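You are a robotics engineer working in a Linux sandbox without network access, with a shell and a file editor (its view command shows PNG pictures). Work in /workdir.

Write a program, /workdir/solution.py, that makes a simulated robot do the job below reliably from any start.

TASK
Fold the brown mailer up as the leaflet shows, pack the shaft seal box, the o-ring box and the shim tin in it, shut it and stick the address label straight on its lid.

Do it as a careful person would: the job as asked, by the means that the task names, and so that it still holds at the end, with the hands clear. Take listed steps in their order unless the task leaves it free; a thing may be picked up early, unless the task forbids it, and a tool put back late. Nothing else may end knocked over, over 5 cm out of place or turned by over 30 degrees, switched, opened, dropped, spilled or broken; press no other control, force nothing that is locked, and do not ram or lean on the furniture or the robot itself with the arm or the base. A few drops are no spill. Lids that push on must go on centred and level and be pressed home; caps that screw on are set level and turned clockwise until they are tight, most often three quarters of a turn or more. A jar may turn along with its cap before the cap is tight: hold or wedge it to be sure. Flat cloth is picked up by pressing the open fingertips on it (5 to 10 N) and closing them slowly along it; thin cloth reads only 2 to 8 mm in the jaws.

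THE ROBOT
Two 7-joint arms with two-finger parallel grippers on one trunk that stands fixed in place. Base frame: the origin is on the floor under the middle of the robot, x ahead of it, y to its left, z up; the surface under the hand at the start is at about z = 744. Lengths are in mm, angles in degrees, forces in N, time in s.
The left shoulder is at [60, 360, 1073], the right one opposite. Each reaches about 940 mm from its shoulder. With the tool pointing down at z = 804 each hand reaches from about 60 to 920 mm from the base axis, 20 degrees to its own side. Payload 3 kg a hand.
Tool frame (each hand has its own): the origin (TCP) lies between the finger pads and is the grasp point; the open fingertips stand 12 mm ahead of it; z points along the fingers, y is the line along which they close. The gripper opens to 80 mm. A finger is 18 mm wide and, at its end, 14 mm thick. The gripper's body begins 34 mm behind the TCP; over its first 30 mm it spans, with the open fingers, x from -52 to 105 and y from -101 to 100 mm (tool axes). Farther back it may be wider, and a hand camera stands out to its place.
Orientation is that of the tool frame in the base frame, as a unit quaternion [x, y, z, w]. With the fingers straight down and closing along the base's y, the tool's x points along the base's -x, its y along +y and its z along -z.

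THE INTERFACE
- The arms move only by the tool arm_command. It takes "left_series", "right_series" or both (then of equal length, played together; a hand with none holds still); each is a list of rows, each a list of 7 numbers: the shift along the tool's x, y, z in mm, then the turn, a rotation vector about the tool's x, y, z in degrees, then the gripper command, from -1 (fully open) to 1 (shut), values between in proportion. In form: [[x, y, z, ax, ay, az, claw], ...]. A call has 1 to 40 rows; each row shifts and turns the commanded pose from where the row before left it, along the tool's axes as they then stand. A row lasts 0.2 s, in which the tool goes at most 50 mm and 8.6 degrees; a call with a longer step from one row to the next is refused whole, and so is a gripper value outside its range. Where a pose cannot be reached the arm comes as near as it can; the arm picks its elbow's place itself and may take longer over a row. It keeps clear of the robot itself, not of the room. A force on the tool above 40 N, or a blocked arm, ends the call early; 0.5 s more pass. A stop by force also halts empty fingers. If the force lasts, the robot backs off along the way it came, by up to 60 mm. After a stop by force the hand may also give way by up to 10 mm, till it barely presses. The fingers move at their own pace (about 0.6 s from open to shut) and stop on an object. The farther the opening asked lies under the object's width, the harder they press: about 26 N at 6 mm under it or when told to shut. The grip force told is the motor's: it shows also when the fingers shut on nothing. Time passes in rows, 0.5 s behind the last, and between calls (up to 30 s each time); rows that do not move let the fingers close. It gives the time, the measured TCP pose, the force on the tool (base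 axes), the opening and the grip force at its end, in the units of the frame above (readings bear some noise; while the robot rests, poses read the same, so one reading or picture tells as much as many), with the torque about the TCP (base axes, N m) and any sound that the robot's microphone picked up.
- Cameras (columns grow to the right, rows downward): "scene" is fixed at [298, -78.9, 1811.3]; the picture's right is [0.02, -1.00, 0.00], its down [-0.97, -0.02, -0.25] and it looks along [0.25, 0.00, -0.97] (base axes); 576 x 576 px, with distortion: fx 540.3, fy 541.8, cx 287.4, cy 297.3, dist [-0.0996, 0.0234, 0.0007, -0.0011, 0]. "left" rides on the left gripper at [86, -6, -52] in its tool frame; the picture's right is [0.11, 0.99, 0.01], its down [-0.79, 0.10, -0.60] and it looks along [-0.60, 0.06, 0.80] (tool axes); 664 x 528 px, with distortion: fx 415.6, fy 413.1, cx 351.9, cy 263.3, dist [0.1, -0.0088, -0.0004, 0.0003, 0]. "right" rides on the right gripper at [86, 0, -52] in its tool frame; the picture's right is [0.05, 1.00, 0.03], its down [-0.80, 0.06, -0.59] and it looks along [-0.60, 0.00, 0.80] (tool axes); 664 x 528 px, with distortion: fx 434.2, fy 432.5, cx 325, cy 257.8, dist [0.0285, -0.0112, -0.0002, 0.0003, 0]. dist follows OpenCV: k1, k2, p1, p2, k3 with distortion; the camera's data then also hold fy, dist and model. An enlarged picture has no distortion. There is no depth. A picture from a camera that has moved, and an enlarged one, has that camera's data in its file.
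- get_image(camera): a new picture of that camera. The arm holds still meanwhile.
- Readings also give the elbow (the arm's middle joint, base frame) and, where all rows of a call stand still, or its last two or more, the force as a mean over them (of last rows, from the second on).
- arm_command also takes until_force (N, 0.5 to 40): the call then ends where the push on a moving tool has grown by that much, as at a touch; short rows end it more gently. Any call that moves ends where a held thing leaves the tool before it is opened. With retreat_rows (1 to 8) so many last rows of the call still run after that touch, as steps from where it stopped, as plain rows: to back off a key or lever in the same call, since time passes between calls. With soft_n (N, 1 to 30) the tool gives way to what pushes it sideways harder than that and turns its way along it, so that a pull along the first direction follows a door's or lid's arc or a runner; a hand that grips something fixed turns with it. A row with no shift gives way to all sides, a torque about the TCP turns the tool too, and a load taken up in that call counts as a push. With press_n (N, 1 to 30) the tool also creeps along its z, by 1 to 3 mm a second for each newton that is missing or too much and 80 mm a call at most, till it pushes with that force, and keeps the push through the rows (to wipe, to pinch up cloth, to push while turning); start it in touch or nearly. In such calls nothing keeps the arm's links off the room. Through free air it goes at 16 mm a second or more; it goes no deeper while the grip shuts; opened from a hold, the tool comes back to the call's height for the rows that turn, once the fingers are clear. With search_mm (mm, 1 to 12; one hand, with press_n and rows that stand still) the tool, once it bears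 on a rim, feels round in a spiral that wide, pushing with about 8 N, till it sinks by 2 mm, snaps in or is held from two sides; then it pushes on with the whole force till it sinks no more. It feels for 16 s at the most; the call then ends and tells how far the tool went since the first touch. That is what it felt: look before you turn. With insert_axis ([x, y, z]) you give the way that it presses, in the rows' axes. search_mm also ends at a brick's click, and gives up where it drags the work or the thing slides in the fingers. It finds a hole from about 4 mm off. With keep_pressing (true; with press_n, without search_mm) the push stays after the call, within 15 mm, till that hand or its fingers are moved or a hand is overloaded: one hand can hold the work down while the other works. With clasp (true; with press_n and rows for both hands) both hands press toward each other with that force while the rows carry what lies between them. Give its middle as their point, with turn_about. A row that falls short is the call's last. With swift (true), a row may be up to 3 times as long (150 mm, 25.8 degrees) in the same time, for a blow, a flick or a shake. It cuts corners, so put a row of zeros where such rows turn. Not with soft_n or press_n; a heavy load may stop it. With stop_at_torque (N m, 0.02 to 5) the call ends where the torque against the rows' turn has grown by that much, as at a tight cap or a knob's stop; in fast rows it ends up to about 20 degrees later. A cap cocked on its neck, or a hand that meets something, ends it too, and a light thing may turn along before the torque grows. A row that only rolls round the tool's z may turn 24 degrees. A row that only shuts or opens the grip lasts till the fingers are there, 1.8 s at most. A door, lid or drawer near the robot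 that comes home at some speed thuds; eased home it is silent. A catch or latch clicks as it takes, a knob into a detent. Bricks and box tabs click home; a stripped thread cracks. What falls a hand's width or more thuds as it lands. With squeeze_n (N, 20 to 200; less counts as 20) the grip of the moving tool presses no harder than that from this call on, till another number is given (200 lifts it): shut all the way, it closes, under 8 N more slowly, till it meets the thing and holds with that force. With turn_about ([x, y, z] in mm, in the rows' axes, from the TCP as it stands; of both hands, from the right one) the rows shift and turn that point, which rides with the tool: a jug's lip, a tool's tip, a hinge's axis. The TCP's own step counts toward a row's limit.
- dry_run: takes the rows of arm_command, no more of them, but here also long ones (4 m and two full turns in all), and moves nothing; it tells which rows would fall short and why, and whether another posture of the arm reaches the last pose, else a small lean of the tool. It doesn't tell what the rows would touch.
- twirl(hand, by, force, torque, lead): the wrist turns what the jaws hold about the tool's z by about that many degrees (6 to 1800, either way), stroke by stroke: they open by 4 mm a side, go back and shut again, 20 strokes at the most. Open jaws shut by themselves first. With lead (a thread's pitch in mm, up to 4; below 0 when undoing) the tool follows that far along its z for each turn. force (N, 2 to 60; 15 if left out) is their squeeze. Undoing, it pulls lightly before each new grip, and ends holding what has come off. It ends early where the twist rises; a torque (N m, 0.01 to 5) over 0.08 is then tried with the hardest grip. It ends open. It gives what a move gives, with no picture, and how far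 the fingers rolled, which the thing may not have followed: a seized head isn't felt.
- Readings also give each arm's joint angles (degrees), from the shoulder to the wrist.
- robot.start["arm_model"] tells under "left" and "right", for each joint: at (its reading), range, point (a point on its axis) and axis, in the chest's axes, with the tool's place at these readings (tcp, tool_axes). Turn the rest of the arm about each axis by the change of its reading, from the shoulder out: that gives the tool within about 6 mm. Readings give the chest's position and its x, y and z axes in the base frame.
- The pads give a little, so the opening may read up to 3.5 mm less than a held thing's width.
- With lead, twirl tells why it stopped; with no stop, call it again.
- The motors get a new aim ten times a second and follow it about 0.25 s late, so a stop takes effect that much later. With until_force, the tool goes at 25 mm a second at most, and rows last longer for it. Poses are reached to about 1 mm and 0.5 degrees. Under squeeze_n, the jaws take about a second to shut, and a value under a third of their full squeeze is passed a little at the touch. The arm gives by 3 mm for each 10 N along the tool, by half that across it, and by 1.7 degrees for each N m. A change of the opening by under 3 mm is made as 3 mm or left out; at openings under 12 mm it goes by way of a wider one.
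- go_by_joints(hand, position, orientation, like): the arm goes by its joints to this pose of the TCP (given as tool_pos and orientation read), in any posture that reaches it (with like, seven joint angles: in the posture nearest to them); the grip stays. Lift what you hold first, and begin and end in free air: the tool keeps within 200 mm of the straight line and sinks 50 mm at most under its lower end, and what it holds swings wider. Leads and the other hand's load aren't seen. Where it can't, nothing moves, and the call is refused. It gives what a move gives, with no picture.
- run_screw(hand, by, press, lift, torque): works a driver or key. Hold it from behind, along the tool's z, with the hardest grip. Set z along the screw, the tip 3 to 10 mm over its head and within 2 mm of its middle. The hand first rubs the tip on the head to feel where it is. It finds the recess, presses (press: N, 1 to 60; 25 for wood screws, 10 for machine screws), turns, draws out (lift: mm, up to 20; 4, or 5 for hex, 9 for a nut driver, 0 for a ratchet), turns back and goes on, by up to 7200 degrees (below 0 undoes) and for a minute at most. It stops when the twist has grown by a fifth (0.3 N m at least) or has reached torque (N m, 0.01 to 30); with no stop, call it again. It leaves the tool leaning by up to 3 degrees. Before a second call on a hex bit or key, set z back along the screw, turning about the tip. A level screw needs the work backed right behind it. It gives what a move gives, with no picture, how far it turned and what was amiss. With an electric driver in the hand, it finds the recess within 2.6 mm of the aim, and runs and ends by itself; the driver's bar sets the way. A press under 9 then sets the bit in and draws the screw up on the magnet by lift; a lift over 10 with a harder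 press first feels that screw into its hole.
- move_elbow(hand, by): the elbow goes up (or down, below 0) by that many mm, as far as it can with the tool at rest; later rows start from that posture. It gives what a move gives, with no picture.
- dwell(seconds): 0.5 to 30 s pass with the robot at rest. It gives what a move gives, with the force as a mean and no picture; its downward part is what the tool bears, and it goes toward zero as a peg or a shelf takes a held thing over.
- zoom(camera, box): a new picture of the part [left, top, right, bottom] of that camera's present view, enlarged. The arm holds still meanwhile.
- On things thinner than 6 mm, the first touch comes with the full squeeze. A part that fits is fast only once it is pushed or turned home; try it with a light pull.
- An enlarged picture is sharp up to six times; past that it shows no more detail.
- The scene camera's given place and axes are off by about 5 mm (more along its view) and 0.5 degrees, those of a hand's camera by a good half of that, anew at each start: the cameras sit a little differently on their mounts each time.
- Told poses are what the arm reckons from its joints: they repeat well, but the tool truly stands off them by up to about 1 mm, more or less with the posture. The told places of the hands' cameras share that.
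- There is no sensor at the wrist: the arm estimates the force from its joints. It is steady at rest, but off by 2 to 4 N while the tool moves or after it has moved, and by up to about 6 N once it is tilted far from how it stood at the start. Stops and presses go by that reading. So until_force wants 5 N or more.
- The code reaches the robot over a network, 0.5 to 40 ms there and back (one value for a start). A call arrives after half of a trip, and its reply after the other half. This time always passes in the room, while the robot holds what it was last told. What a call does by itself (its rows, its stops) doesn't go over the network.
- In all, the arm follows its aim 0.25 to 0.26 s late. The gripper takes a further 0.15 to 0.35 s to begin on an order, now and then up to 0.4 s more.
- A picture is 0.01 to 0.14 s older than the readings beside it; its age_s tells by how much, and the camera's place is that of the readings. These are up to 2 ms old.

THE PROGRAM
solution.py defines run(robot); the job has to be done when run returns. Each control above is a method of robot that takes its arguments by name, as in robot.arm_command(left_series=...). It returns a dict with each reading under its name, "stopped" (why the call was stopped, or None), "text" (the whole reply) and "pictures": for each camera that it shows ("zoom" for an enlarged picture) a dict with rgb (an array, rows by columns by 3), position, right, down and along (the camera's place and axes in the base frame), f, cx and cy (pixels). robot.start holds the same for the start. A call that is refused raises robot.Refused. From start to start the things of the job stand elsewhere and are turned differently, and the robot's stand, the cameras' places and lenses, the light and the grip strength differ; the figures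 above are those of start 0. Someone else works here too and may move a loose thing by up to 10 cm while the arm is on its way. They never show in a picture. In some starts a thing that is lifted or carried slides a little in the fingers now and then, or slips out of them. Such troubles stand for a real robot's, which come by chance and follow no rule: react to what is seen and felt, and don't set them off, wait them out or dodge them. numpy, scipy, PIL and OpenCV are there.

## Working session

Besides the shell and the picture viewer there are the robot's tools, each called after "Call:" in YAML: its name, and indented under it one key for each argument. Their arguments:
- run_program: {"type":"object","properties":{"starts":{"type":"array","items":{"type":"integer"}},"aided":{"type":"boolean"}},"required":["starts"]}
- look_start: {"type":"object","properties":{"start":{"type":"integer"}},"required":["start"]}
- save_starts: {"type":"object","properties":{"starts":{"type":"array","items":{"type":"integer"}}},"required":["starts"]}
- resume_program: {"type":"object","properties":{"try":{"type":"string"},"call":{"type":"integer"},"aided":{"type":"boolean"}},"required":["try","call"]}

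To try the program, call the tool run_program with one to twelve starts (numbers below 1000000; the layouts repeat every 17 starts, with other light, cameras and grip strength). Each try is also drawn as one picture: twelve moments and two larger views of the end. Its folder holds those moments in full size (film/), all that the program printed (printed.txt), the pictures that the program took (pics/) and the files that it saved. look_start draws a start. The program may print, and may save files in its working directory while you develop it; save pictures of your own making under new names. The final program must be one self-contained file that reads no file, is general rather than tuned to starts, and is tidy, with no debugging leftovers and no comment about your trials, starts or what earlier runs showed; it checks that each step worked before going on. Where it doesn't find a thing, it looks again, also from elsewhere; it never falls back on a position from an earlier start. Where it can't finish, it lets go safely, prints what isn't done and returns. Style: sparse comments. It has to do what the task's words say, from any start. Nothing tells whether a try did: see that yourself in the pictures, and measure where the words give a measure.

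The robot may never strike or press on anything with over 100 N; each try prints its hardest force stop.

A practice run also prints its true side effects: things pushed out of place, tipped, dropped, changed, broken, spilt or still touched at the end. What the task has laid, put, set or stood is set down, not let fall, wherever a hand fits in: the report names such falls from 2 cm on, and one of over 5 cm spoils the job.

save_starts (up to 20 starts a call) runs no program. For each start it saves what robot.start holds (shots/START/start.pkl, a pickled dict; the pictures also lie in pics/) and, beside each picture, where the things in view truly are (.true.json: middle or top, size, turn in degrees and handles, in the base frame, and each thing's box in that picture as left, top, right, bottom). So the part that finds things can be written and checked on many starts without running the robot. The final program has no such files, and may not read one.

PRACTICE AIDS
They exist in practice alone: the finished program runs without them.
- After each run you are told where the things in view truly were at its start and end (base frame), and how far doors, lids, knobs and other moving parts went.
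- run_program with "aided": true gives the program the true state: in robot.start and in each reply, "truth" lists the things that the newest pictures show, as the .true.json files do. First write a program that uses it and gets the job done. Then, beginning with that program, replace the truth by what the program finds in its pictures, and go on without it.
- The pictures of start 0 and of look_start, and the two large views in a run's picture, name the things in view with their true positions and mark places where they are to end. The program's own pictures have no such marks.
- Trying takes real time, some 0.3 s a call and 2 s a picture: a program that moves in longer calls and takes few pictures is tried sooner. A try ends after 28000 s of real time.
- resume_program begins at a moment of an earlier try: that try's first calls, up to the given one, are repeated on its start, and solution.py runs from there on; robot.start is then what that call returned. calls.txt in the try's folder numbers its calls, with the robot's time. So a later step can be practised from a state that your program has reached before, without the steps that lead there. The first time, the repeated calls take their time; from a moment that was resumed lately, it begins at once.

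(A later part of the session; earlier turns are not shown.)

```bash
cd /workdir && cat src/e_bench.py
```

```text
# ---------------------------------------------------------------- the bench

class Thing:
    """A part or the label: its size and, once it is found, the pose of the middle of its underside."""

    def __init__(self, name, colour, size, spread, period):
        self.name, self.colour, self.spread, self.period = name, colour, spread, period
        self.size = self.usual = np.array(size, float)
        self.T = None

    def outline(self, size):
        length, width, height = size
        return block(length, width, 0, height) if self.period else disc(0.87 * width, height - 0.2, height)

    def body(self):
        length, width, height = self.size
        return [(block(length, width, 0, height, 20) if self.period else disc(width, 0, height), self.T)]

    def find(self, views, around, span, behind=(), lift=0.3):
        """Looks for it within `span` of a point of the surface that it lies on; the first view leads."""
        top = self.size[2] * Z
        yaws = np.arange(0, self.period or 1, 10)
        best = 0.5
        for score, guess in search(views[0], self.colour, [(self.outline(self.size), pose(-top))], around + top,
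                                   span, yaws, 2, 8 if self.period else 4, 5):
            x, share, count = fit(views, self.colour, lambda x: [(self.outline(x[4:]), level(*x[:4]))],
                                  np.r_[guess[:3] - top, guess[3], self.usual], np.r_[9, 9, lift, 15, self.spread],
                                  (8, 5, 3, 2), behind)
            if score > 0.1 and count > 25 and share > best and (np.abs(x[4:] - self.usual) < 10).all():
                best, self.T, self.size = share, level(*x[:4]), x[4:]
            if best > 0.75:
                break
        return best > 0.5


class Bench:
    """What is known of the work place, and the ways to look at it and to get about in it."""

    MIDDLE, SPAN = np.array([580.0, 50, 0]), (420, 650)

    def __init__(self, robot):
        self.robot, self.arms = robot, Arms(robot)
        self.mounts = {camera: np.zeros(6) for camera in ("scene", *HANDS)}
        self.white = {}
        self.scene = View("scene", robot.start["pictures"]["scene"], np.zeros(6), np.zeros((0, 4)))
        self.z, self.M, self.table = 744.0, None, None
        self.folds = {name: 0.0 for name in list(PANELS)[1:]}
        self.parts = [Thing("o-ring box", greenness, (69, 45, 17), (4, 3, 0.7), 180),
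                      Thing("shaft seal box", purpleness, (51, 51, 18), (3, 3, 0.7), 90),
                      Thing("shim tin", tinness, (47, 47, 17), (3, 3, 0.7), 0)]
        self.loose = list(self.parts)
        self.label = Thing("address label", paleness, (60, 85, 0.2), (0.7, 0.7, 0.001), 180)

    def mailer(self):
        return [] if self.M is None else mailer_body(self.M, self.folds)

    def part_bodies(self, but=None):
        return [slab for part in self.loose if part.T is not None and part is not but for slab in part.body()]

    def depth(self, points):
        return apply(inv(self.table), points)[..., 0]

    # Looking

    def view(self, camera, around=None, radius=290):
        if camera == "scene" and around is not None:
            uv = self.scene.project(around + radius * np.vstack([np.eye(3), -X, -Y]) * [1, 1, 0.7])
            side = min(np.ptp(uv, axis=0).max() + 10, self.scene.size.min())
            corner = np.clip((uv.min(0) + uv.max(0) - side) / 2, 0, self.scene.size - side).astype(int)
            box = np.r_[corner, corner + int(side)].tolist()
            picture = self.robot.zoom(camera=camera, box=box)["pictures"]["zoom"]
        else:
            picture = self.robot.get_image(camera=camera)["pictures"][camera]
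        view = View(camera, picture, self.mounts[camera], np.vstack([self.arms.balls(h)[0] for h in HANDS]))
        if camera not in self.white:
            bare = np.array([(x, y, self.z) for x in range(440, 740, 12) for y in range(-250, 600, 12)])
            self.white[camera] = view.usual_colour(bare[~view.covered(self.mailer(), bare, True)])
        view.rgb /= self.white[camera]
        return view

    def overview(self):
        for h in HANDS:
            s = OUTWARD[h]
            self.travel(h, hand((480, 480 * s, 1070), (-0.8, 0.6 * s)))
        self.arms.move({h: [hand((200, 760 * s, 1070), (-0.34, 0.94 * s))] for h, s in OUTWARD.items()})
        view = self.view("scene")
        self.arms.move({h: [hand((480, 480 * s, 1070), (-0.5, 0.87 * s))] for h, s in OUTWARD.items()})
        return view

    def search_mailer(self, view):
        (score, x), = search(view, brownness, mailer_body(pose(), self.folds), self.MIDDLE + (self.z + 1.5) * Z,
                             np.add(self.SPAN, 100), np.arange(-180, 180, 4), 5, 20)
        return level(*x) if score > 0.35 else None

    def fit_mailer(self, views, M, doubtful):
        names = list(self.folds)

        def build(x):
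            return mailer_body(level(x[0], x[1], self.z + 1.5, x[2]), dict(zip(names, x[3:])))

        folds = dict(self.folds)
        for name, (low, high) in doubtful.items():
            folds[name] = scan(views, M, folds, name, np.arange(low, high, 3 if name in ("back", "lid") else 5))
        spread = [3 if name in doubtful or abs(folds[name]) > 3 else 0.6 for name in names]
        x, share, count = fit(views, brownness, build, [*M[:2, 3], yaw_of(M), *folds.values()], [20, 20, 10, *spread],
                              behind=[*self.part_bodies(), *self.arms.fixtures.values()])
        return share * min(1, count / 80), level(x[0], x[1], self.z + 1.5, x[2]), dict(zip(names, x[3:]))

    def look(self, doubtful=None):
        """Brings the mailer's pose and folds up to date; `doubtful` gives ranges for folds that may be far off."""
        views = [self.view(camera, apply(self.M, (0, 60, 0))) for camera in self.mounts]
        best = self.fit_mailer(views, self.M, doubtful or {})
        if best[0] < 0.7:
            wide = self.view("scene")
            M = self.search_mailer(wide)
            for start in (best[1], M):
                if start is not None:
                    start = self.fit_mailer(views + [wide], start, {})[1]
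                    loose = {name: (angle - 40, angle + 41) for name, angle in self.folds.items() if abs(angle) > 3}
                    best = max(best, self.fit_mailer(views, start, {**loose, **(doubtful or {})}), key=lambda b: b[0])
        if best[0] < 0.45:
            raise Trouble("the mailer is not seen as expected")
        self.M = best[1]
        self.folds.update(best[2])

    def gaze(self, point, camera, lean, distance):
        """A hand pose from which its camera looks at the point."""
        return hand(point, camera, lean * unit(camera), (86 - 0.5 * distance, 0, 0.866 * distance - 52))

    def ready(self, h):
        centre = self.MIDDLE + self.z * Z if self.M is None else apply(self.M, (0, 40, 30))
        return self.gaze(centre, (-0.2, OUTWARD[h]), 22, 500)

    def stand_back(self):
        for h in HANDS:
            self.travel(h, self.ready(h), 80)

    def survey(self):
        wide = self.overview()
        self.M = self.search_mailer(wide)
        for h in HANDS:
            if self.M is None:
                self.travel(h, self.gaze(self.MIDDLE + self.z * Z, (0, OUTWARD[h]), -10, 560))
                self.M = self.search_mailer(self.view(h))
                self.travel(h, self.ready(h))
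        if self.M is None:
            raise Trouble("the blank is not found")
        self.calibrate(wide)
        self.table, free = find_table(wide, self.z)
        self.arms.fixtures["leaflet"] = (block(330, 1600, -20, 0, 200),
                                         self.table @ pose(free * X, rot(Y, -54)) @ pose(165 * X))
        self.bare = wide
        for part in self.parts:
            if not part.find([wide], self.MIDDLE + self.z * Z, self.SPAN):
                self.hunt(part, 0)
        if not self.label.find([wide], self.MIDDLE + (self.z + 75) * Z, self.SPAN):
            self.hunt(self.label, 75)
        ends = [wide.plan(self.label.T, np.arange(-40, 41, 5), way * np.arange(55, 90, 5))[0] for way in (1, -1)]
        if np.median(ends[0]) > np.median(ends[1]):
            self.label.T = self.label.T @ level(0, 0, 0, 180)
        self.note_feeder()
        self.first_places = [part.T for part in self.parts]

    def note_feeder(self):
        self.arms.fixtures["feeder"] = (block(122, 122, -75, 2, 50), self.label.T @ pose(39 * Y))
        self.arms.fixtures["label"] = (block(60, 85, -5, 2, 50), self.label.T)

    def calibrate(self, wide):
        """Fits the table's height and each camera's offset on its mount to views of the flat blank."""
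        centre = apply(self.M, (0, 60, 0))
        self.stand_back()
        views = [wide] + [self.view(camera, centre) for camera in self.mounts]
        for h, s in OUTWARD.items():
            for camera, lean, distance in (((-1, 0), -20, 380), ((0, s), -10, 280), ((0.9, 0.44 * s), -15, 340)):
                self.arms.go(h, self.gaze(centre, camera, lean, distance), rest=1)
                views.append(self.view(h))
            self.travel(h, self.ready(h))

        def mounts(x):
            return dict(zip(self.mounts, x[4:].reshape(3, 6)))

        x, share, _ = fit(views, brownness, lambda x: mailer_body(level(*x[:4]), {}),
                          np.r_[self.M[:3, 3], yaw_of(self.M), np.zeros(18)],
                          np.r_[20, 20, 20, 10, np.repeat([6, 0.5, 3, 0.3, 3, 0.3], 3)], (20, 10, 4, 2, 2),
                          mounts=mounts)
        if share < 0.8:
            raise Trouble("the views of the blank do not agree")
        self.M, self.mounts = level(*x[:4]), mounts(x)
        self.z = self.arms.table = x[2] - 1.5

    def hunt(self, thing, height):
        """Looks for a thing all over the table, with one camera after the other."""
        middle = self.MIDDLE + (self.z + height) * Z
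        if thing.find([self.overview()], middle, self.SPAN, self.mailer()):
            return
        for h, x, y in (("left", -120, 300), ("left", 130, 300), ("left", -50, 0), ("right", -20, -320)):
            self.travel(h, self.gaze(middle + [x, y, 0], (-1, OUTWARD[h]), -20, 400), 80)
            found = thing.find([self.view(h)], middle, self.SPAN, self.mailer())
            self.travel(h, self.ready(h))
            if found:
                return
        raise Trouble(f"the {thing.name} is not found")

    # Getting about

    def travel(self, h, goal, gap=None, mm=45):
        """Takes a hand to a pose in free air, round whatever is in the way."""
        arms, start, body = self.arms, self.arms.aim[h], self.mailer() + self.part_bodies()
        gap = arms.gap[h] if gap is None else gap
        ways = [[goal]]
        for height in (max(start[2, 3], goal[2, 3]), self.z + 170, self.z + 290):
            a, b = (up(T, max(0, height - T[2, 3])) for T in (start, goal))
            ways += [[a, b, goal], [shift(a, -40, 80 * OUTWARD[h]), shift(b, -40, 80 * OUTWARD[h]), goal]]
        ways += [[self.ready(h), goal], [a, self.ready(h), b, goal]]
        ways += [[back(start, 50)] + way for way in ways]
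        arms.go(h, arms.choose(h, ways, max(gap, arms.gap[h]), body), gap=gap, mm=mm)
        arms.relax(h, body)

    def footprint(self, frames):
        points = np.vstack([apply(T, slab.edge[::7]) for slab, T in mailer_body(pose(), self.folds)])
        return np.array([np.c_[apply(M, points), np.zeros(len(points))] for M in frames])

    def rate(self, places, moments, limit=np.inf):
        """How awkward the moments are with the mailer at each place."""
        outline = self.footprint(places)
        floor = np.array([self.depth(apply(M, PANELS["floor"][3].corners)).min() for M in places])
        cost = ((25 - clearance(outline, self.arms.fixtures.values())).clip(0) / 4) ** 2 + ((20 - floor).clip(0) / 6) ** 2
        for poses, gaps in moments:
            alive = cost < cost.min() + limit
            cost[alive] += self.arms.strain({h: places[alive] @ T for h, T in poses.items()}, gaps)[0]
            cost[~alive] += limit
        return cost

    def best_place(self, moments, places=None):
        if places is None:
            places = [level(x, y, self.z + 1.5, yaw) for x in range(380, 640, 30) for y in range(-110, 280, 30)
                      for yaw in (-120, -105, -90, -75, -60)] + [self.M]
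        places = np.array(places)
        cost = self.rate(places, moments, 25)
        cost += [np.linalg.norm(M[:3, 3] - self.M[:3, 3]) / 100 + (wrap(yaw_of(M) + 90) / 20) ** 2
                 - 2 * np.allclose(M, self.M) for M in places]
        return places[cost.argmin()], cost.min()

    def route(self, goal):
        """Poses along which the mailer slides to the goal, clear of the fixtures and on the table."""
        middle = pose(50 * Y)
        a, b = (self.M @ middle)[:3, 3], (goal @ middle)[:3, 3]
        turn = wrap(yaw_of(goal) - yaw_of(self.M))
        best = (np.inf, None)
        for bulge in [(x, y, 0) for x in range(-90, 91, 30) for y in range(-60, 151, 30)]:
            length = np.linalg.norm(b - a) + 2 * np.linalg.norm(bulge)
            if 0.03 * length > best[0]:
                continue
            frames = [level(*(a + t * (b - a) + np.sin(np.pi * t) * np.array(bulge)),
                            yaw_of(self.M) + turn * t * t * (3 - 2 * t)) @ inv(middle)
                      for t in np.linspace(0, 1, 4 + int(length / 25 + abs(turn) / 6))]
            room = clearance(self.footprint(frames), self.arms.fixtures.values())
            wanted = np.minimum(min(20, room[-1]), room[0] + 4 * np.arange(len(room)))
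            brink = 95 - self.depth([apply(M, 50 * Y) for M in frames]).min()
            cost = (wanted - room).max() + max(0, brink) + 0.03 * length
            if cost < best[0]:
                best = (cost, frames)
        return np.array(best[1])

    # Handling the parts

    def grasp(self, part):
        """The easiest grip on a part: its cost, the hand's pose and the opening."""
        turns = {180: (0, 180), 90: (0, 90, 180, 270), 0: range(0, 360, 20)}[part.period]
        options = []
        for turn in turns:
            width = part.size[0 if part.period and turn % 180 else 1]
            T = part.T @ hand((part.size[2] - 8) * Z, cs(turn))
            awkward = self.arms.strain({"left": T[None]}, {"left": 80})[0][0] - T[:3, 0] @ [-1.5, 1, 0]
            for play in (16, 9):
                room = clearance(hand_balls(T[None], width + play), self.mailer() + self.part_bodies(part))[0]
                options.append((awkward + max(0, 6 - room) ** 2 - play / 4, T, width, min(80, width + play)))
        return min(options, key=lambda option: option[0])

    def pick(self, part):
        """Takes a part with the left hand and gives the hand's pose in the part's frame."""
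        arms, h = self.arms, "left"
        self.travel("right", self.ready("right"), 80)
        for _ in range(4):
            _, T, _, gap = self.grasp(part)
            self.travel(h, up(T, 80), 80)
            was = part.T[:3, 3] * [1, 1, 0] + self.z * Z
            if not part.find([self.view(h)], was, (170, 170), self.mailer()):
                self.hunt(part, 0)
            elif np.linalg.norm(part.T[:3, 3] - was) < 15:
                break
        _, T, width, gap = self.grasp(part)
        self.travel(h, up(T, 80), gap)
        arms.go(h, up(T, 20))
        arms.go(h, T, mm=7)
        arms.go(h, gap=0, rest=6, squeeze_n=20)
        if abs(arms.width(h) + 1.5 - width) > 5:
            raise Trouble(f"the {part.name} is not gripped")
        return inv(part.T) @ T

    def bring(self, part, way, **how):
        width = self.arms.width("left")
        self.arms.go("left", way, **how)
        if self.arms.width("left") < width - 6:
            raise Trouble(f"the {part.name} slipped out")

    def set_down(self):
        self.arms.go("left", gap=self.arms.width("left") + 9, rest=3, squeeze_n=200)

    def make_room(self, balls, margin):
        """Moves the parts that lie near the balls to free spots on the left."""
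        balls = balls.reshape(1, -1, 4)
        while blocking := [part for part in self.loose if clearance(balls, part.body())[0] < margin]:
            part = min(blocking, key=lambda part: self.grasp(part)[0])
            grip = self.pick(part)
            goal = self.free_spot(part, balls[0], margin)
            way = [part.T @ grip, goal @ grip]
            swept = np.c_[np.linspace(part.T[:3, 3], goal[:3, 3], 20) + 60 * Z, np.full(20, 45)]
            lift = 30 if clearance(swept[None], self.mailer())[0] > 0 else 90
            self.bring(part, [up(T, lift) for T in way] + [up(way[1], 10)], mm=25)
            self.bring(part, up(way[1], 0.5), mm=4)
            self.set_down()
            part.T = goal
            self.arms.go("left", up(way[1], 70), mm=25)

    def free_spot(self, part, balls, margin):
        spots = np.array([(x, y, self.z) for x in range(320, 800, 20) for y in range(200, 600, 20)])
        spots = spots[self.depth(spots) > 75]
        rings = np.vstack([np.c_[r * np.transpose(cs(np.arange(0, 360, 20))), np.zeros(18)] for r in (35, 70)])
        patch = spots[:, None] + rings
        known = [(Slab([(-60, -60), (60, -60), (60, 60), (-60, 60)], 0, 30, 50), T) for T in self.first_places]
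        tint = np.log(self.bare.sample(self.bare.rgb, patch))
        odd = (np.abs(tint[..., 1]) > 0.45) | (tint[..., 2] - tint[..., 0] > 0.15)
        cost = 30 * (odd & ~self.bare.covered(known, patch, True)).sum(1) + 2.0 * (~self.bare.sees(patch)).sum(1)
        around = np.c_[spots + 9 * Z, np.full(len(spots), 45)][:, None]
        room = apart(around, balls[None, balls[:, 2] - balls[:, 3] < self.z + 20 + margin])
        cost += 20 * (margin + 5 - room).clip(0) - np.minimum(room, 140) - 0.3 * spots[:, 1]
        cost += 20 * (32 - clearance(around, self.part_bodies(part) + list(self.arms.fixtures.values()))).clip(0)
        cost += 0.3 * np.linalg.norm(spots - part.T[:3, 3], axis=1)
        cost += 10 * self.arms.strain({"left": [pose(spot - part.T[:3, 3]) @ self.arms.aim["left"] for spot in spots]},
                                      {"left": 80})[0]
        return pose(spots[cost.argmin()], part.T[:3, :3])

    def clear_for(self, route, moments, margin=20):
        hands = [hand_balls((route[-1] @ T)[None], gaps[h])[0] for poses, gaps in moments for h, T in poses.items()]
        outline = self.footprint(route).reshape(-1, 4) + [0, 0, 0, margin - 15]
        self.make_room(np.vstack([outline, *hands]), 15)


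class Crew:
    """Both hands at work on one side of the mailer: 1 for its right, -1 for its left."""

    def __init__(self, bench, side):
        self.bench, self.side = bench, side
        self.hands = HANDS[::-side]
        self.held = None

    def play(self, script):
        for role, way, how in script:
            if role is None:
                self.bench.look()
                continue
            how = dict(how)
            frame = self.held if role == HOLDER and self.held is not None else self.bench.M
            way = None if way is None else frame @ mirrored(way, self.side)
            if how.pop("free", False):
                self.held = None
            if how.pop("far", False):
                self.bench.travel(self.hands[role], way[0], **how)
            else:
                self.bench.arms.go(self.hands[role], way, **how)

    def take(self, grip, script):
        """Takes the mailer at grip() and carries it to where the script is easiest to play."""
        bench, holder = self.bench, self.hands[HOLDER]
        moments = key_moments([hold(grip(), gap=0)] + script, self.side)
        place, _ = bench.best_place(moments)
        bench.clear_for(bench.route(place), moments)
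        self.rest(WORKER)
        self.play([hold(back(grip(), 70), gap=44, far=True), LOOK])
        self.grip, self.front = grip(), bench.folds["front"]
        self.play([hold([back(self.grip, 70), self.grip], mm=25), hold(gap=0, rest=3)])
        if not 1 < bench.arms.width(holder) < 14:
            raise Trouble("the mailer's wall is not gripped")
        self.held = bench.M
        if np.abs(np.concatenate(step(bench.M, place))).max() > 5:
            tools = bench.route(place) @ mirrored(self.grip, self.side)
            bench.arms.go(holder, [*up(tools, 3), tools[-1]], mm=12, deg=3)
            self.held = bench.M = place
            self.rest(WORKER)
        bench.look()

    def leave(self, grip):
        self.play([hold(grip), hold(gap=40, rest=3), hold(back(grip, 65), mm=20, free=True)])

    def rest(self, role):
        self.bench.travel(self.hands[role], self.bench.ready(self.hands[role]), 80)

    def check(self, expected):
        """Stands back and measures the folds; `expected` gives each one's usual angle and possible range."""
        for role in (WORKER, HOLDER)[:1 if self.held is not None else 2]:
            self.rest(role)
        self.bench.folds.update({name: angles[0] for name, angles in expected.items()})
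        self.bench.look({name: angles[1:] for name, angles in expected.items()})
```

```bash
cd /workdir && cat src/f_job.py dev/hook.py dev/build.py dev/last.sh dev/vt.py dev/fake.py
```

```text
# ---------------------------------------------------------------- the job

def require(condition, failure):
    if not condition:
        raise Trouble(failure)


def slide(bench, route):
    """Slides the flat blank, caged between two fingertips, as far along the route as one cage reaches."""
    arms, options = bench.arms, []
    cameras = ((1, 0), (-1, 0), (0, 1), (0, -1))

    def worth(cost):
        count = np.argmax(np.r_[cost, np.inf] > max(12, min(cost[0] + 2, 25)))
        return count - 0.1 * cost[:max(count, 1)].mean(), count

    for cage in CAGES:
        tips = {}
        for h, corner in zip(HANDS, cage):
            tips[h] = corner, max(cameras, key=lambda camera: worth(
                arms.strain({h: route @ cage_tip(corner, camera, 2)}, {h: 0})[0]
                + 3 - 3 * OUTWARD[h] * route[:, 1, :2] @ camera))
        tools = {h: route @ cage_tip(*tips[h], 2) for h in HANDS}
        cost = arms.strain(tools, dict.fromkeys(HANDS, 0))[0]
        cost += sum(100 * (bench.depth(T[:, :3, 3]) < 0) for T in tools.values())
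        cost += 60 * (0.6 - unit((tools["left"] - tools["right"])[:, :3, 3])[:, 1]).clip(0)
        options.append((worth(cost), tips))
    (_, count), tips = max(options, key=lambda option: option[0])
    require(count > 1, "there is no way to slide the blank")

    def at(frames, play, height):
        return {h: up(np.reshape(frames, (-1, 4, 4)) @ cage_tip(*tips[h], play), height) for h in HANDS}

    bench.make_room(np.vstack([hand_balls(T, 0) for T in at(route[:count], 7, 0).values()]), 12)
    bench.stand_back()
    for h, T in at(route[0], 7, 90).items():
        bench.travel(h, T[0], 0)
    bench.look()
    if np.abs(np.concatenate(step(bench.M, route[0]))).max() > 6:
        return
    arms.move(at(bench.M, 7, 12), mm=30)
    arms.move(at(bench.M, 7, -1.5), mm=3, rest=1)
    arms.move(at([bench.M, *route[1:count]], 2, -1.5), mm=5, deg=2)
    bench.M = route[count - 1]
    arms.move(at(bench.M, 6, 0), mm=3)
    arms.move(at(bench.M, 6, 110), mm=30)
    bench.look()


def raise_front_wall(bench, attempt):
    script = front_script(128 + 4 * attempt)
    plans = []
    for side in (1, -1):
        lip = pose((55 * side, -121.5, 0))
        places = [bench.table @ level(-25, y, 1.5, yaw) @ inv(lip) for y in range(-300, 400, 20)
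                  for yaw in (-100, -90, -80)]
        moments = key_moments(script, side)
        plans.append((*bench.best_place(moments, [M for M in places if M[1, 3] > -130]), side, lip, moments))
    goal, _, side, lip, moments = min(plans, key=lambda plan: plan[1])
    for _ in range(6):
        offset, turn = step(bench.M, goal)
        if np.linalg.norm(offset) < 15 and abs(turn[2]) < 5 and -35 < bench.depth((bench.M @ lip)[:3, 3]) < -18:
            break
        route = bench.route(goal)
        bench.clear_for(route, moments, 40)
        slide(bench, route)
    else:
        raise Trouble("the blank does not come to the table's edge")
    crew = Crew(bench, side)
    bench.stand_back()
    crew.play(script)
    crew.check({"front": (75, 0, 110)})
    require(bench.folds["front"] > 60, "the front wall does not stand")


def front_holder(bench, script):
    """The crew for which a script, played with the front wall in the holder's grip, is easier."""
    costs = {side: bench.best_place(key_moments(script, side))[1] for side in (1, -1)}
    return Crew(bench, min(costs, key=costs.get))


def raise_back_wall(bench, attempt):
    folds = bench.folds
    plan = back_lift_script(folds["front"]) + back_over_script(42, 155)
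    crew = front_holder(bench, plan)
    if folds["back"] < 25:
        crew.take(lambda: front_grip(folds["front"]), plan)
        crew.play(back_lift_script(crew.front))
        crew.check({"back": (42, 0, 90)})
        require(folds["back"] > 25, "the back wall did not come up")
    crew.play(back_over_script(min(folds["back"], 80), 155 + 3 * attempt))
    crew.check({"back": (88, 20, 125), "lid": (9, -15, 50), "front": (folds["front"], 40, 110)})
    require(78 < folds["back"] < 100, "the back wall does not stand")


def fold_side(bench, attempt, side):
    folds, crew = bench.folds, Crew(bench, side)
    second = folds["side", -side] > 80
    foot = -94 if second else -226
    front = 90 if second else 87
    plan = ear_script(-1, 88) + ear_script(1, 88) + side_script(front, foot) + roll_script(48)
    crew.take(lambda: front_grip(folds["front"]), plan)
    crew.play([hold(arc(front_grip, crew.front, front) + [up(front_grip(front), -4)], mm=5, rest=1)])
    folds["front"] = front
    if second and folds["lid"] > -6:
        crew.play(lid_back_script(folds["lid"]))
        folds["lid"] = -12
    for end, name, wall in ((-1, "front ear", min(front, 89)), (1, "back ear", 88)):
        if folds[name, side] < 65:
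            crew.play(ear_script(end, wall))
    crew.check({"back": (84, 66, 100), "lid": (folds["lid"], -35, 25),
                ("front ear", side): (84, 0, 130), ("back ear", side): (84, 0, 130)})
    require(min(folds["front ear", side], folds["back ear", side]) > 65, "an ear is not folded in")
    if folds["side", side] < 28:
        crew.play(side_script(front, foot))
        crew.check({("side", side): (48, 0, 95)})
        require(folds["side", side] > 28, "the side wall did not come up")
    bench.arms.heard = ""
    crew.play(roll_script(folds["side", side]))
    for _ in range(3):
        crew.play(LOCK_SCRIPT)
        if "click" in bench.arms.heard:
            break
    crew.play(UNLOCK_SCRIPT)
    folds.update({(name, side): 90 for name in ("front ear", "back ear", "rim")}, front=90)
    crew.leave(front_grip(90))
    crew.check({"back": (88, 75, 100), ("side", side): (90, 30, 95), ("liner", side): (90, -50, 95)})
    require(folds["side", side] > 82 and folds["liner", side] > 70, "the side wall is not locked")


def crease_tuck(bench, attempt):
    folds = bench.folds
    plan = tuck_script(folds["lid"], folds["tuck"], 142)
    crew = front_holder(bench, [hold(SIDE_GRIP)] + plan)
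    crew.take(lambda: SIDE_GRIP, plan)
    crew.play([hold(up(SIDE_GRIP, -4))] + tuck_script(folds["lid"] + folds["back"] - 88, folds["tuck"], 142 + 6 * attempt))
    crew.leave(SIDE_GRIP)
    crew.check({"lid": (-72, -105, 10), "tuck": (78, 0, 125)})
    require(folds["tuck"] > 65 and folds["lid"] < -50, "the tuck flap is not creased")


def crease_wing(bench, attempt, side):
    folds, crew = bench.folds, Crew(bench, side)
    crew.take(lambda: SIDE_GRIP, wing_script(folds["lid"], 160))
    crew.play([hold(up(SIDE_GRIP, -4))] + wing_script(folds["lid"] + folds["back"] - 88, 160 + 3 * attempt))
    crew.leave(SIDE_GRIP)
    crew.check({"lid": (folds["lid"], -105, -40), ("wing", side): (88, 0, 125)})
    require(folds["wing", side] > 80, "a wing of the lid is not creased")


def pack(bench, attempt, part):
    rings, seal, tin = bench.parts
    slots = {rings: (31, 6, 0), seal: (-27, 56.5 - seal.size[:2].mean() / 2, 4),
             tin: (-27, 55.5 - seal.size[:2].mean() - tin.size[1] / 2, 4)}
    x, y, play = slots[part]
    grip = bench.pick(part)
    start = part.T @ grip
    over = hand((x, y - play, 95))
    height = bench.z + 125
    bench.bring(part, up(start, 30), mm=25)
    aside = bench.M @ hand((-150, -60, 110))
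    bench.bring(part, [up(start, height - start[2, 3]), aside, bench.M @ over], mm=35)
    bench.look()
    bench.bring(part, bench.M @ np.array([over, hand((x, y - play, 36))]), mm=20)
    bench.bring(part, bench.M @ np.array([hand((x, y - play, 21.5)), hand((x, y, 21.5))]), mm=5, rest=1)
    bench.set_down()
    bench.arms.go("left", bench.M @ np.array([hand((x, y, 80)), hand((x, 0, 130))]), mm=25)
    bench.arms.go("left", bench.gaze(bench.M[:3, 3], -bench.M[:2, 1], -22, 260), gap=80)
    require(part.find([bench.view("left")], apply(bench.M, 1.5 * Z), (130, 130), bench.mailer(), 3),
            f"the {part.name} is not seen in the mailer")
    require((np.abs(apply(inv(bench.M), part.T[:3, 3])[:2]) < (70, 45)).all(), f"the {part.name} is not in the mailer")
    bench.loose.remove(part)


def shut_lid(bench, attempt):
    folds, crew = bench.folds, Crew(bench, 1)
    crew.take(lambda: SIDE_GRIP, shut_script(folds["lid"]) + label_script(label_swivel(bench)))
    crew.play([hold(up(SIDE_GRIP, -4))] + shut_script(folds["lid"] + folds["back"] - 88))
    folds.update({"back": 90, "tuck": 90, ("wing", 1): 90, ("wing", -1): 90})
    crew.check({"lid": (90, -30, 92)})
    require(folds["lid"] + folds["back"] > 177, "the lid is not shut")


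def label_swivel(bench):
    """How far the hand turns about its closing line to reach the feeder."""
    swivels = np.arange(0, 56, 5)
    chain, cost = bench.arms.chain["right"], swivels / 20
    for y, z, away in ((-28, 7, 0), (-28, 7, 50), (0, 100, 0)):
        q, miss = chain.solve([bench.label.T @ back(label_hand(0, y, z, swivel), away) for swivel in swivels])
        room = clearance(chain.balls(q, 46), [bench.arms.fixtures["stand"]])
        cost += (15 - chain.slack(q)).clip(0) + miss + (15 - room).clip(0)
    return swivels[cost.argmin()]


def stick_label(bench, attempt):
    arms, label, h = bench.arms, bench.label, "right"
    bench.stand_back()
    before, views = label.T, []
    for camera in ((0, -1), (-1, -0.3)):
        bench.travel(h, bench.gaze(before[:3, 3], camera, 0, 230), 80)
        views.append(bench.view(h))
    require(label.find(views, before[:3, 3], (170, 170), lift=3), "the label is not on its feeder")
    if label.T[:3, 0] @ before[:3, 0] < 0:
        label.T = label.T @ level(0, 0, 0, 180)
    bench.note_feeder()
    swivel = label_swivel(bench)

    def at(y, z):
        return label.T @ label_hand(0, y, z, swivel)

    bench.travel(h, up(back(at(-28, 7), 50), 10), 46)
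    del arms.fixtures["label"]
    feeder = arms.fixtures.pop("feeder")
    arms.go(h, [back(at(-28, 7), 40), at(-28, 7)], mm=12)
    for gap, y, z in ((12, -28, 7), (12, -23, 14), (0, -23, 14)):
        arms.go(h, at(y, z), gap=gap, mm=4, rest=3)
    arms.go(h, at(-3, 64), mm=5, rest=1)
    arms.go(h, at(0, 110), mm=25)
    arms.fixtures["feeder"] = feeder
    Crew(bench, 1).play(label_script(swivel))
    bench.stand_back()
    bench.look()
    top = apply(bench.M, (20, 0, 64.5))
    bench.travel(h, bench.gaze(top, (0, -1), -15, 240), 80)
    require(label.find([bench.view(h), bench.view("left")], top, (120, 120), lift=1), "the label is not on the lid")


def let_go(bench):
    arms = bench.arms
    for h in HANDS:
        if arms.gap[h] == 0 and arms.width(h) > 1:
            arms.go(h, gap=arms.width(h) + 20, rest=3, squeeze_n=200)
    bench.stand_back()


def plan(bench):
    return [("find the things", lambda bench, attempt: bench.survey()),
            ("raise the front wall", raise_front_wall),
            ("raise the back wall", raise_back_wall),
            ("fold and lock the right side", fold_side, 1),
            ("fold and lock the left side", fold_side, -1),
            ("crease the tuck flap", crease_tuck),
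            ("crease the left wing", crease_wing, -1),
            ("crease the right wing", crease_wing, 1),
            *[(f"pack the {part.name}", pack, part) for part in bench.parts],
            ("shut the lid", shut_lid),
            ("stick the label on", stick_label)]


def persist(bench, name, action, *details):
    for attempt in range(3):
        try:
            if attempt:
                let_go(bench)
                if bench.table is not None:
                    bench.look()
            return action(bench, attempt, *details)
        except Trouble as trouble:
            print(f"Trying to {name}: {trouble}")
    raise Stuck


def run(robot):
    bench = Bench(robot)
    steps = plan(bench)
    try:
        while steps:
            persist(bench, *steps[0])
            steps.pop(0)
    except Stuck:
        print("Not done:", "; ".join(name for name, *_ in steps))
    let_go(bench)


# ======== development hook ========
import builtins, pickle, base64, traceback, time as _time
np.set_printoptions(precision=1, suppress=True, linewidth=250)
_log = open('log.txt', 'w'); _moves = open('moves.txt', 'w')
def print(*a): builtins.print(*a, file=_log, flush=True)
TN = {'front':'front wall','back':'back wall','lid':'lid','tuck':'tuck flap'}; SN = {'front':'F','back':'B','lid':'L','tuck':'T'}
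for _s,_n in ((1,'right'),(-1,'left')):
    for a,b,c in (('front ear','front ear','fe'),('back ear','back ear','be'),('wing','lid wing','w'),('side','outer wall','s'),('rim','wall top','r'),('liner','inner wall','i')):
        TN[a,_s] = _n+' '+b; SN[a,_s] = c+_n[0].upper()
class Proxy:
    def __init__(s, robot):
        s.r = robot; s.start = dict(robot.start); s.Refused = robot.Refused; s.n = 0; s.truth = {}; s.t = 0; s.eat(robot.start)
    def eat(s, r):
        t = r.get('truth') or []
        for x in (t['things'] if isinstance(t, dict) else t): s.truth[x['name']] = {**x, 'n': s.n}
        s.t = r.get('time', s.t)
    def __getattr__(s, name):
        def call(**k):
            r = getattr(s.r, name)(**k); s.n += 1; s.eat(r)
            if r.get('heard'): print('  #%d heard' % s.n, r['heard'])
            if r.get('stopped'): print('  #%d STOP' % s.n, r['stopped'][:150])
            if 'out of reach' in r['text']: print('  #%d SHORT' % s.n, [l[:200] for l in r['text'].split('\n') if 'out of reach' in l], np.round(r['left_joint angles']), np.round(r['right_joint angles']))
            if 'left_tool_pos' in r:
                Mi = np.eye(4) if B.M is None else inv(B.M); o = ''
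                for h in HANDS:
                    T = pose(r[h+'_tool_pos'], Rotation.from_quat(r[h+'_orientation']).as_matrix())
                    o += ' %s%s f%s g%.0f j%.0f' % (h[0].upper() if h+'_series' in k or k.get('hand')==h else h[0], I(apply(Mi@T, 12*Z)), I(Mi[:3,:3]@r[h+'_ft_force']), r[h+'_grip_width'], B.arms.chain[h].slack(np.array(r[h+'_joint angles'])))
                m = s.truth.get('brown mailer'); f = s.folds(s.n)
                if m and m['n']==s.n: o += ' M%s/%.0f t%s' % (I(apply(Mi, m['centre'])), wrap(m['yaw']+yaw_of(Mi)), m['tilt'])
                last = getattr(s, 'last', None) if 'last' in s.__dict__ else {}
                o += ' ' + ' '.join('%s%.0f' % (SN[k], v) for k, v in f.items() if abs(v-last.get(k,0)) > 1.5)
                s.last = {**last, **{k:v for k,v in f.items() if abs(v-last.get(k,0)) > 1.5}}
                builtins.print('#%d %s%s' % (s.n, '' if name=='arm_command' else name, o), file=_moves, flush=True)
            return r
        return call
    def folds(s, since):
        return {k: s.truth['brown mailer '+v]['now'] for k, v in TN.items() if s.truth.get('brown mailer '+v, {'n':-9})['n'] >= since}
def I(v): return '(' + ','.join('%.0f' % x for x in v) + ')'
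def PM(M): return I([*M[:2,3], yaw_of(M)])
LOOKS = []; VIEWS = []
def wrap_method(cls, name):
    def deco(f):
        old = getattr(cls, name); setattr(cls, name, lambda self, *a, **k: f(old, self, *a, **k))
    return deco
@wrap_method(Bench, 'view')
def _(old, b, *a, **k):
    v = old(b, *a, **k); v.n = R.n; VIEWS.append(dict(n=R.n, camera=v.camera, mount=b.mounts[v.camera], white=b.white[v.camera], balls=v.balls)); return v
@wrap_method(Bench, 'fit_mailer')
def _(old, b, *a, **k):
    r = old(b, *a, **k); b.shares.append(r[0]); return r
@wrap_method(Bench, 'look')
def _(old, b, doubtful=None):
    n0, v0, M0, f0 = R.n, len(VIEWS), b.M, dict(b.folds); b.shares = []
    try: old(b, doubtful)
    finally:
        tf = R.folds(n0); m = R.truth.get('brown mailer'); o = ''
        LOOKS.append(dict(n=n0, views=VIEWS[v0:], M=M0, folds=f0, doubtful=doubtful, z=b.z, true=tf, m=m, behind=[*b.part_bodies(), *b.arms.fixtures.values()][:0], result=(b.M, dict(b.folds))))
        if m and m['n'] >= n0:
            e = np.r_[apply(inv(b.M), m['centre'])[:2], wrap(m['yaw']-yaw_of(b.M))]
            if np.abs(e).max() > 1.5 or m['tilt']: o += ' ERR%s t%s' % (e, m['tilt'])
        mv = np.concatenate(step(M0, b.M))[[0,1,5]]
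        if np.abs(mv).max() > 2: o += ' moved' + I(mv)
        for k, v in b.folds.items():
            bad = k in tf and abs(tf[k]-v) > (12 if k[0] in ('rim','liner') else 4)
            if k in (doubtful or {}) or bad: o += ' %s%.0f' % (SN[k], v) + ('/%.0f' % tf[k] if k in tf else '') + '!'*bool(bad)
        if o or min(b.shares or [0]) < 0.8: print('  #%d look %s%s' % (n0, ','.join('%.2f' % x for x in b.shares), o))
@wrap_method(Thing, 'find')
def _(old, t, views, *a, **k):
    ok = old(t, views, *a, **k); tr = R.truth.get(t.name); o = ''
    if ok and tr:
        e = np.r_[apply(t.T, t.size[2]/2*Z) - tr['centre'], wrap(yaw_of(t.T)-tr['yaw'], t.period or 1e-3)]; es = t.size - tr['size']
        if np.abs(e).max() > 2 or np.abs(es).max() > 2: o = 'err %s size %s' % (I(e), I(es))
    if o or not ok: print('  #%d find %s %s %s' % (R.n, t.name, ok, o))
    return ok
@wrap_method(Bench, 'route')
def _(old, b, goal):
    if PM(goal) != getattr(b, 'last_goal', ''): print('  #%d route %s -> %s' % (R.n, PM(b.M), PM(goal)))
    b.last_goal = PM(goal); return old(b, goal)
@wrap_method(Bench, 'free_spot')
def _(old, b, part, *a):
    T = old(b, part, *a); print('  #%d aside %s %s -> %s' % (R.n, part.name, PM(part.T), PM(T))); return T
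def dump(b):
    S = {k: getattr(b, k, None) for k in ('mounts','white','z','M','table','folds','first_places')}
    S['things'] = [(t.T, t.size) for t in b.parts+[b.label]]; S['loose'] = [p in b.loose for p in b.parts]
    S['arms'] = dict(aim=b.arms.aim, gap=b.arms.gap, table=b.arms.table)
    S['fix'] = {k: (v[0].corners, v[1]) for k, v in b.arms.fixtures.items()}
    S['start'] = {k: R.start[k] for k in ('arm_model','chest position','chest axes')}; S['n'] = R.n
    S['reading'] = {k: v for k, v in b.arms.reading.items() if k not in ('pictures','truth')}
    return S
_persist = persist
def persist(bench, name, *a):
    i = [s[0] for s in _plan(bench)].index(name)
    print('[%d] #%d t%.0f %s' % (i, R.n, R.t, name))
    pickle.dump({**dump(bench), 'step': i}, open('state_%d.pkl' % i, 'wb'))
    if i > LAST: raise SystemExit
    return _persist(bench, name, *a)
_plan, _run, _Bench = plan, run, Bench
def run(robot):
    global R, B, plan, Bench
    R = Proxy(robot); first = 0
    if STATE:
        S = pickle.loads(base64.b64decode(STATE)); R.n = S['n']; first = S['step']
        R.start = {**S['reading'], **R.start, **S['start']}; R.start['pictures'] = R.get_image(camera='scene')['pictures']
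    B = _Bench(R); Bench = lambda robot: B
    if STATE:
        for k in ('mounts','white','z','M','table','folds','first_places'): setattr(B, k, S[k])
        for t, (T, size) in zip(B.parts+[B.label], S['things']): t.T, t.size = T, size
        B.loose = [p for p, l in zip(B.parts, S['loose']) if l]; B.arms.__dict__.update(S['arms'])
        B.arms.fixtures = {k: (Slab(c[:, :2], c[:,2].min(), c[:,2].max(), 50), T) for k, (c, T) in S['fix'].items()}
        B.bare = B.view('scene')
    plan = lambda b: _plan(b)[first:]
    t0 = _time.time()
    try: _run(R)
    except SystemExit: pass
    except BaseException: print(traceback.format_exc()[-900:])
    print('end #%d t%.0f cpu %.0f real %.0f' % (R.n, R.t, _time.process_time(), _time.time()-t0))
    pickle.dump(dict(looks=LOOKS, views=VIEWS), open('looks.pkl', 'wb'))
import sys,glob,base64,pickle
# build.py final | LAST [try step]
src=''.join(open(f).read() for f in sorted(glob.glob('/workdir/src/*.py')))
if sys.argv[1]!='final':
    st=None
    if len(sys.argv)>2:
        raw=open(glob.glob(f'/workdir/runs/{sys.argv[2]}/state_{sys.argv[3]}.pkl')[0],'rb').read(); st=base64.b64encode(raw); print('resume at call',pickle.loads(raw)['n'])
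    src+=f'\nLAST={sys.argv[1]}\nSTATE={st!r}\n'+open('/workdir/dev/hook.py').read()
compile(src,'solution.py','exec'); open('/workdir/solution.py','w').write(src)
#!/bin/bash
cd /workdir; n=$(ls runs | tail -1 | cut -c1-3); for d in runs/${n}_*; do echo $d; cat $d/log.txt; done
import sys,pickle,glob,time
src=''.join(open(f).read() for f in sorted(glob.glob('/workdir/src/*.py')))
exec(compile(src,'/workdir/tmp/all.py','exec')); open('/workdir/tmp/all.py','w').write(src)
np.set_printoptions(precision=1,suppress=True,linewidth=220)
def overlay(v,body,col=(0,0,255),im=None,vis=True):
    if im is None: im=np.clip(v.rgb*130,0,255).astype(np.uint8)[...,::-1].copy()
    i,p,o=v.contour(body)
    if vis and len(p): p=p[~v.covered(body,p+0.5*o)]
    for u in v.project(p): cv2.circle(im,(int(u[0]*16),int(u[1]*16)),14,col,-1,cv2.LINE_AA,4)
    return im
def sheet(ims,cols,w,f='/workdir/tmp/a.png'):
    ims=[cv2.resize(i,(w,int(i.shape[0]*w/i.shape[1])),interpolation=cv2.INTER_AREA) for i in ims]; h=max(i.shape[0] for i in ims)
    ims=[np.vstack([i,np.zeros((h-i.shape[0],w,3),np.uint8)]) for i in ims]
    while len(ims)%cols: ims.append(0*ims[0])
    cv2.imwrite(f,np.vstack([np.hstack(ims[r:r+cols]) for r in range(0,len(ims),cols)]))
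exec(open('/workdir/dev/vt.py').read())
import json,os
class Fake:
    class Refused(Exception): pass
def truth_of(i):
    T={}
    for j in (i,i+17,i+34):
        for f in glob.glob(f'/workdir/shots/{j}/pics/*.true.json'): T.update({t['name']:t for t in json.load(open(f))['things']})
    return T
def bench_of(i):
    r=Fake(); r.start=pickle.load(open(f'/workdir/shots/{i}/start.pkl','rb')); r.get_image=lambda camera:r.start
    b=Bench(r); T=truth_of(i); m=T['brown mailer']; b.M=level(*m['centre'],m['yaw']); b.z=b.arms.table=m['centre'][2]-1.5
    w=b.bare=b.view('scene'); b.table,free=find_table(w,b.z); b.free=free; free=468
    b.arms.fixtures["leaflet"] = (block(330, 1600, -20, 0, 200), b.table @ pose(free * X, rot(Y, -54)) @ pose(165 * X))
    for p in b.parts: t=T[p.name]; p.T=level(*t['centre'][:2],b.z,t['yaw']); p.size=np.array(t['size'])
    t=T['address label']; b.label.T=level(*t['centre'],t['yaw']); b.note_feeder(); b.first_places=[p.T for p in b.parts]
    return b
P=lambda M:'(%.0f,%.0f,%.0f)'%(M[0,3],M[1,3],yaw_of(M))
```

```bash
cd /workdir && cat runs/067_start14/log.txt | head -50; sed -n '/^#11[0-9]/,/^#13[0-2]/p' runs/067_start14/moves.txt; grep -E '^#(15[5-9]|17[2-6])' runs/067_start14/moves.txt; ls runs/067_start14 runs/067_start14/pics | head -80
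```

```text
[0] #0 t0 find the things
  #26 find o-ring box False 
  #31 find o-ring box False 
  #33 find o-ring box False 
  #36 find o-ring box False 
  #39 find o-ring box True err (1,-3,1,0) size (4,3,1)
  #40 find shaft seal box True err (3,1,-1,3) size (2,2,-1)
  #40 find shim tin True err (262,-290,-0,-0) size (2,2,0)
[1] #40 t68 raise the front wall
  #40 route (509,-57,-81) -> (484,-46,-91)
  #43 find o-ring box False 
  #48 find o-ring box False 
  #50 find o-ring box False 
  #54 find o-ring box False 
  #57 find o-ring box True err (2,-2,1,5) size (4,3,1)
  #60 find o-ring box False 
  #65 find o-ring box False 
  #67 find o-ring box False 
  #70 find o-ring box False 
  #73 find o-ring box True err (-0,-4,1,0) size (4,3,1)
  #77 find o-ring box False 
  #82 find o-ring box False 
  #85 find o-ring box False 
  #88 find o-ring box False 
  #91 find o-ring box True err (1,-3,1,0) size (4,3,1)
  #95 find o-ring box False 
  #100 find o-ring box False 
  #102 find o-ring box False 
  #105 find o-ring box True err (-3,-3,1,0) size (4,3,1)
  #110 aside o-ring box (793,107,-10) -> (780,200,-10)
  #126 STOP stopped in row 3 (right hand): the force on the tool passed its limit at 50 N (the readings are from after the stop); the commanded pose is now the me
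Trying to raise the front wall: the arm was stopped: stopped in row 3 (right hand): the force on the tool passed its limit at 50 N (the readings are from after the stop); the commanded pose is now the measured one
  #130 look 0.97 moved(-1,6,2)
  #145 look 0.90 moved(-2,9,1)
  #158 STOP stopped in row 6 (right hand): the force on the tool passed its limit at 40 N (the readings are from after the stop); the commanded pose is now the me
Trying to raise the front wall: the arm was stopped: stopped in row 6 (right hand): the force on the tool passed its limit at 40 N (the readings are from after the stop); the commanded pose is now the measured one
  #175 STOP stopped in row 3 (right hand): the force on the tool passed its limit at 70 N (the readings are from after the stop); the commanded pose is now the me
Trying to raise the front wall: the arm was stopped: stopped in row 3 (right hand): the force on the tool passed its limit at 70 N (the readings are from after the stop); the commanded pose is now the measured one
Not done: raise the front wall; raise the back wall; fold and lock the right side; fold and lock the left side; crease the tuck flap; crease the left wing; crease the right wing; pack the o-ring box; pack the shaft seal box; pack the shim tin; shut the lid; stick the label on
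end #180 t294 cpu 22 real 276
#110  L(-118,307,7) f(0,-2,2) g41 j31 r(414,-96,325) f(-0,0,0) g80 j36 M(-0,0,0)/-0 t0 
#111  L(-212,309,17) f(-1,-1,0) g41 j42 r(414,-96,325) f(-2,-0,-0) g80 j36 M(-0,0,0)/-0 t0 
#112  L(-212,309,7) f(-2,-1,-1) g41 j41 r(414,-96,325) f(-2,-0,-0) g80 j36 M(-0,0,0)/-0 t0 
#113  L(-212,309,7) f(-2,-1,-0) g50 j41 r(414,-96,325) f(-2,-0,-0) g80 j36 M(-0,0,0)/-0 t0 
#114  L(-212,309,77) f(-1,-0,-0) g50 j48 r(414,-96,325) f(-3,-0,0) g80 j36 M(-0,0,0)/-0 t0 
#115  L(-290,29,310) f(-1,0,-0) g80 j31 r(414,-96,325) f(-2,-0,0) g80 j36 M(-0,0,0)/-0 t0 
#116 go_by_joints L(-290,29,311) f(-1,-1,-0) g80 j30 r(414,-96,325) f(-2,0,1) g80 j36 M(-0,0,0)/-0 t0 
#117  l(-290,29,311) f(-1,-1,1) g80 j30 R(273,-62,311) f(-1,-2,-0) g80 j30 M(-0,0,0)/-0 t0 
#118  L(-161,82,88) f(-1,-1,1) g0 j49 r(273,-62,312) f(-2,-2,1) g80 j31 M(-0,0,0)/-0 t0 
#119  l(-161,82,88) f(-1,-0,-1) g0 j49 R(160,-82,89) f(-2,0,-1) g0 j20 M(-0,0,0)/-0 t0 
#120 go_by_joints l(-160,81,89) f(-0,-0,-0) g0 j49 R(159,-81,89) f(0,0,1) g0 j21 M(-0,0,0)/-0 t0 
#124  L(-160,82,11) f(-2,-2,1) g0 j51 R(160,-81,11) f(-1,-2,0) g0 j24 M(0,0,0)/0 t0 
#125  L(-160,82,-1) f(-3,-1,5) g0 j52 R(160,-82,-1) f(-0,-1,7) g0 j25 M(0,0,0)/0 t0 
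#126  L(-159,81,-1) f(-1,-2,0) g0 j52 R(158,-81,-1) f(-2,1,1) g10 j25 M(0,0,0)/0 t0 
#127  l(-159,82,-1) f(-1,-2,0) g0 j52 R(158,-81,-1) f(-2,-0,-1) g30 j25 M(-1,6,0)/1 t0 
#128  L(-291,27,310) f(0,-1,2) g80 j30 r(158,-81,-1) f(-0,1,0) g30 j25 M(-1,6,0)/1 t0 
#129  l(-291,27,310) f(-2,-1,-0) g80 j30 R(273,-60,311) f(-0,-1,0) g80 j32 M(-1,6,0)/1 t0 
#130 go_by_joints l(-291,27,311) f(-1,-1,-1) g80 j30 R(272,-60,311) f(-1,-3,0) g80 j31 M(-1,6,0)/1 t0 
#157  L(-160,81,10) f(-2,-1,0) g0 j53 R(160,-82,11) f(-1,-0,1) g0 j18 M(-0,0,0)/-0 t0 
#158  L(-161,82,-1) f(-1,-0,2) g0 j54 R(160,-82,-1) f(-2,-0,0) g0 j18 M(-0,0,0)/-0 t0 
#159  L(-285,-15,310) f(-1,-0,-0) g80 j29 r(160,-82,-1) f(-1,-0,1) g0 j18 M(-0,0,0)/-0 t0 
#173  L(-160,82,11) f(-1,-2,0) g0 j54 R(160,-81,10) f(-1,-1,0) g0 j19 M(-0,0,0)/-0 t0 
#174  L(-160,82,-1) f(-2,-3,6) g0 j54 R(160,-81,-1) f(0,-0,5) g0 j20 M(-0,0,0)/-0 t0 
#175  L(-159,79,-1) f(0,-2,-0) g0 j54 R(157,-78,-1) f(-0,-0,2) g10 j21 M(-0,1,0)/1 t0 
#176  l(-159,80,-1) f(1,0,0) g0 j54 R(157,-78,-1) f(-2,-2,1) g30 j21 M(-1,7,0)/2 t0 
runs/067_start14:
calls.txt
film
film.png
log.txt
looks.pkl
moves.txt
pics
printed.txt
solution.py
state_0.pkl
state_1.pkl

runs/067_start14/pics:
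000_left.json
000_left.png
000_right.json
000_right.png
000_scene.json
000_scene.png
005_scene.json
005_scene.png
011_zoom.json
011_zoom.png
012_left.json
012_left.png
013_right.json
013_right.png
016_left.json
016_left.png
018_left.json
018_left.png
021_left.json
021_left.png
025_right.json
025_right.png
027_right.json
027_right.png
030_right.json
030_right.png
037_scene.json
037_scene.png
041_left.json
041_left.png
045_left.json
045_left.png
049_left.json
049_left.png
054_left.json
054_left.png
060_scene.json
060_scene.png
064_left.json
064_left.png
069_left.json
069_left.png
073_left.json
073_left.png
077_left.json
077_left.png
082_scene.json
082_scene.png
085_left.json
085_left.png
089_left.json
089_left.png
093_left.json
093_left.png
098_left.json
098_left.png
103_scene.json
103_scene.png
107_left.json
107_left.png
111_left.json
111_left.png
114_left.json
114_left.png
119_left.json
119_left.png
```

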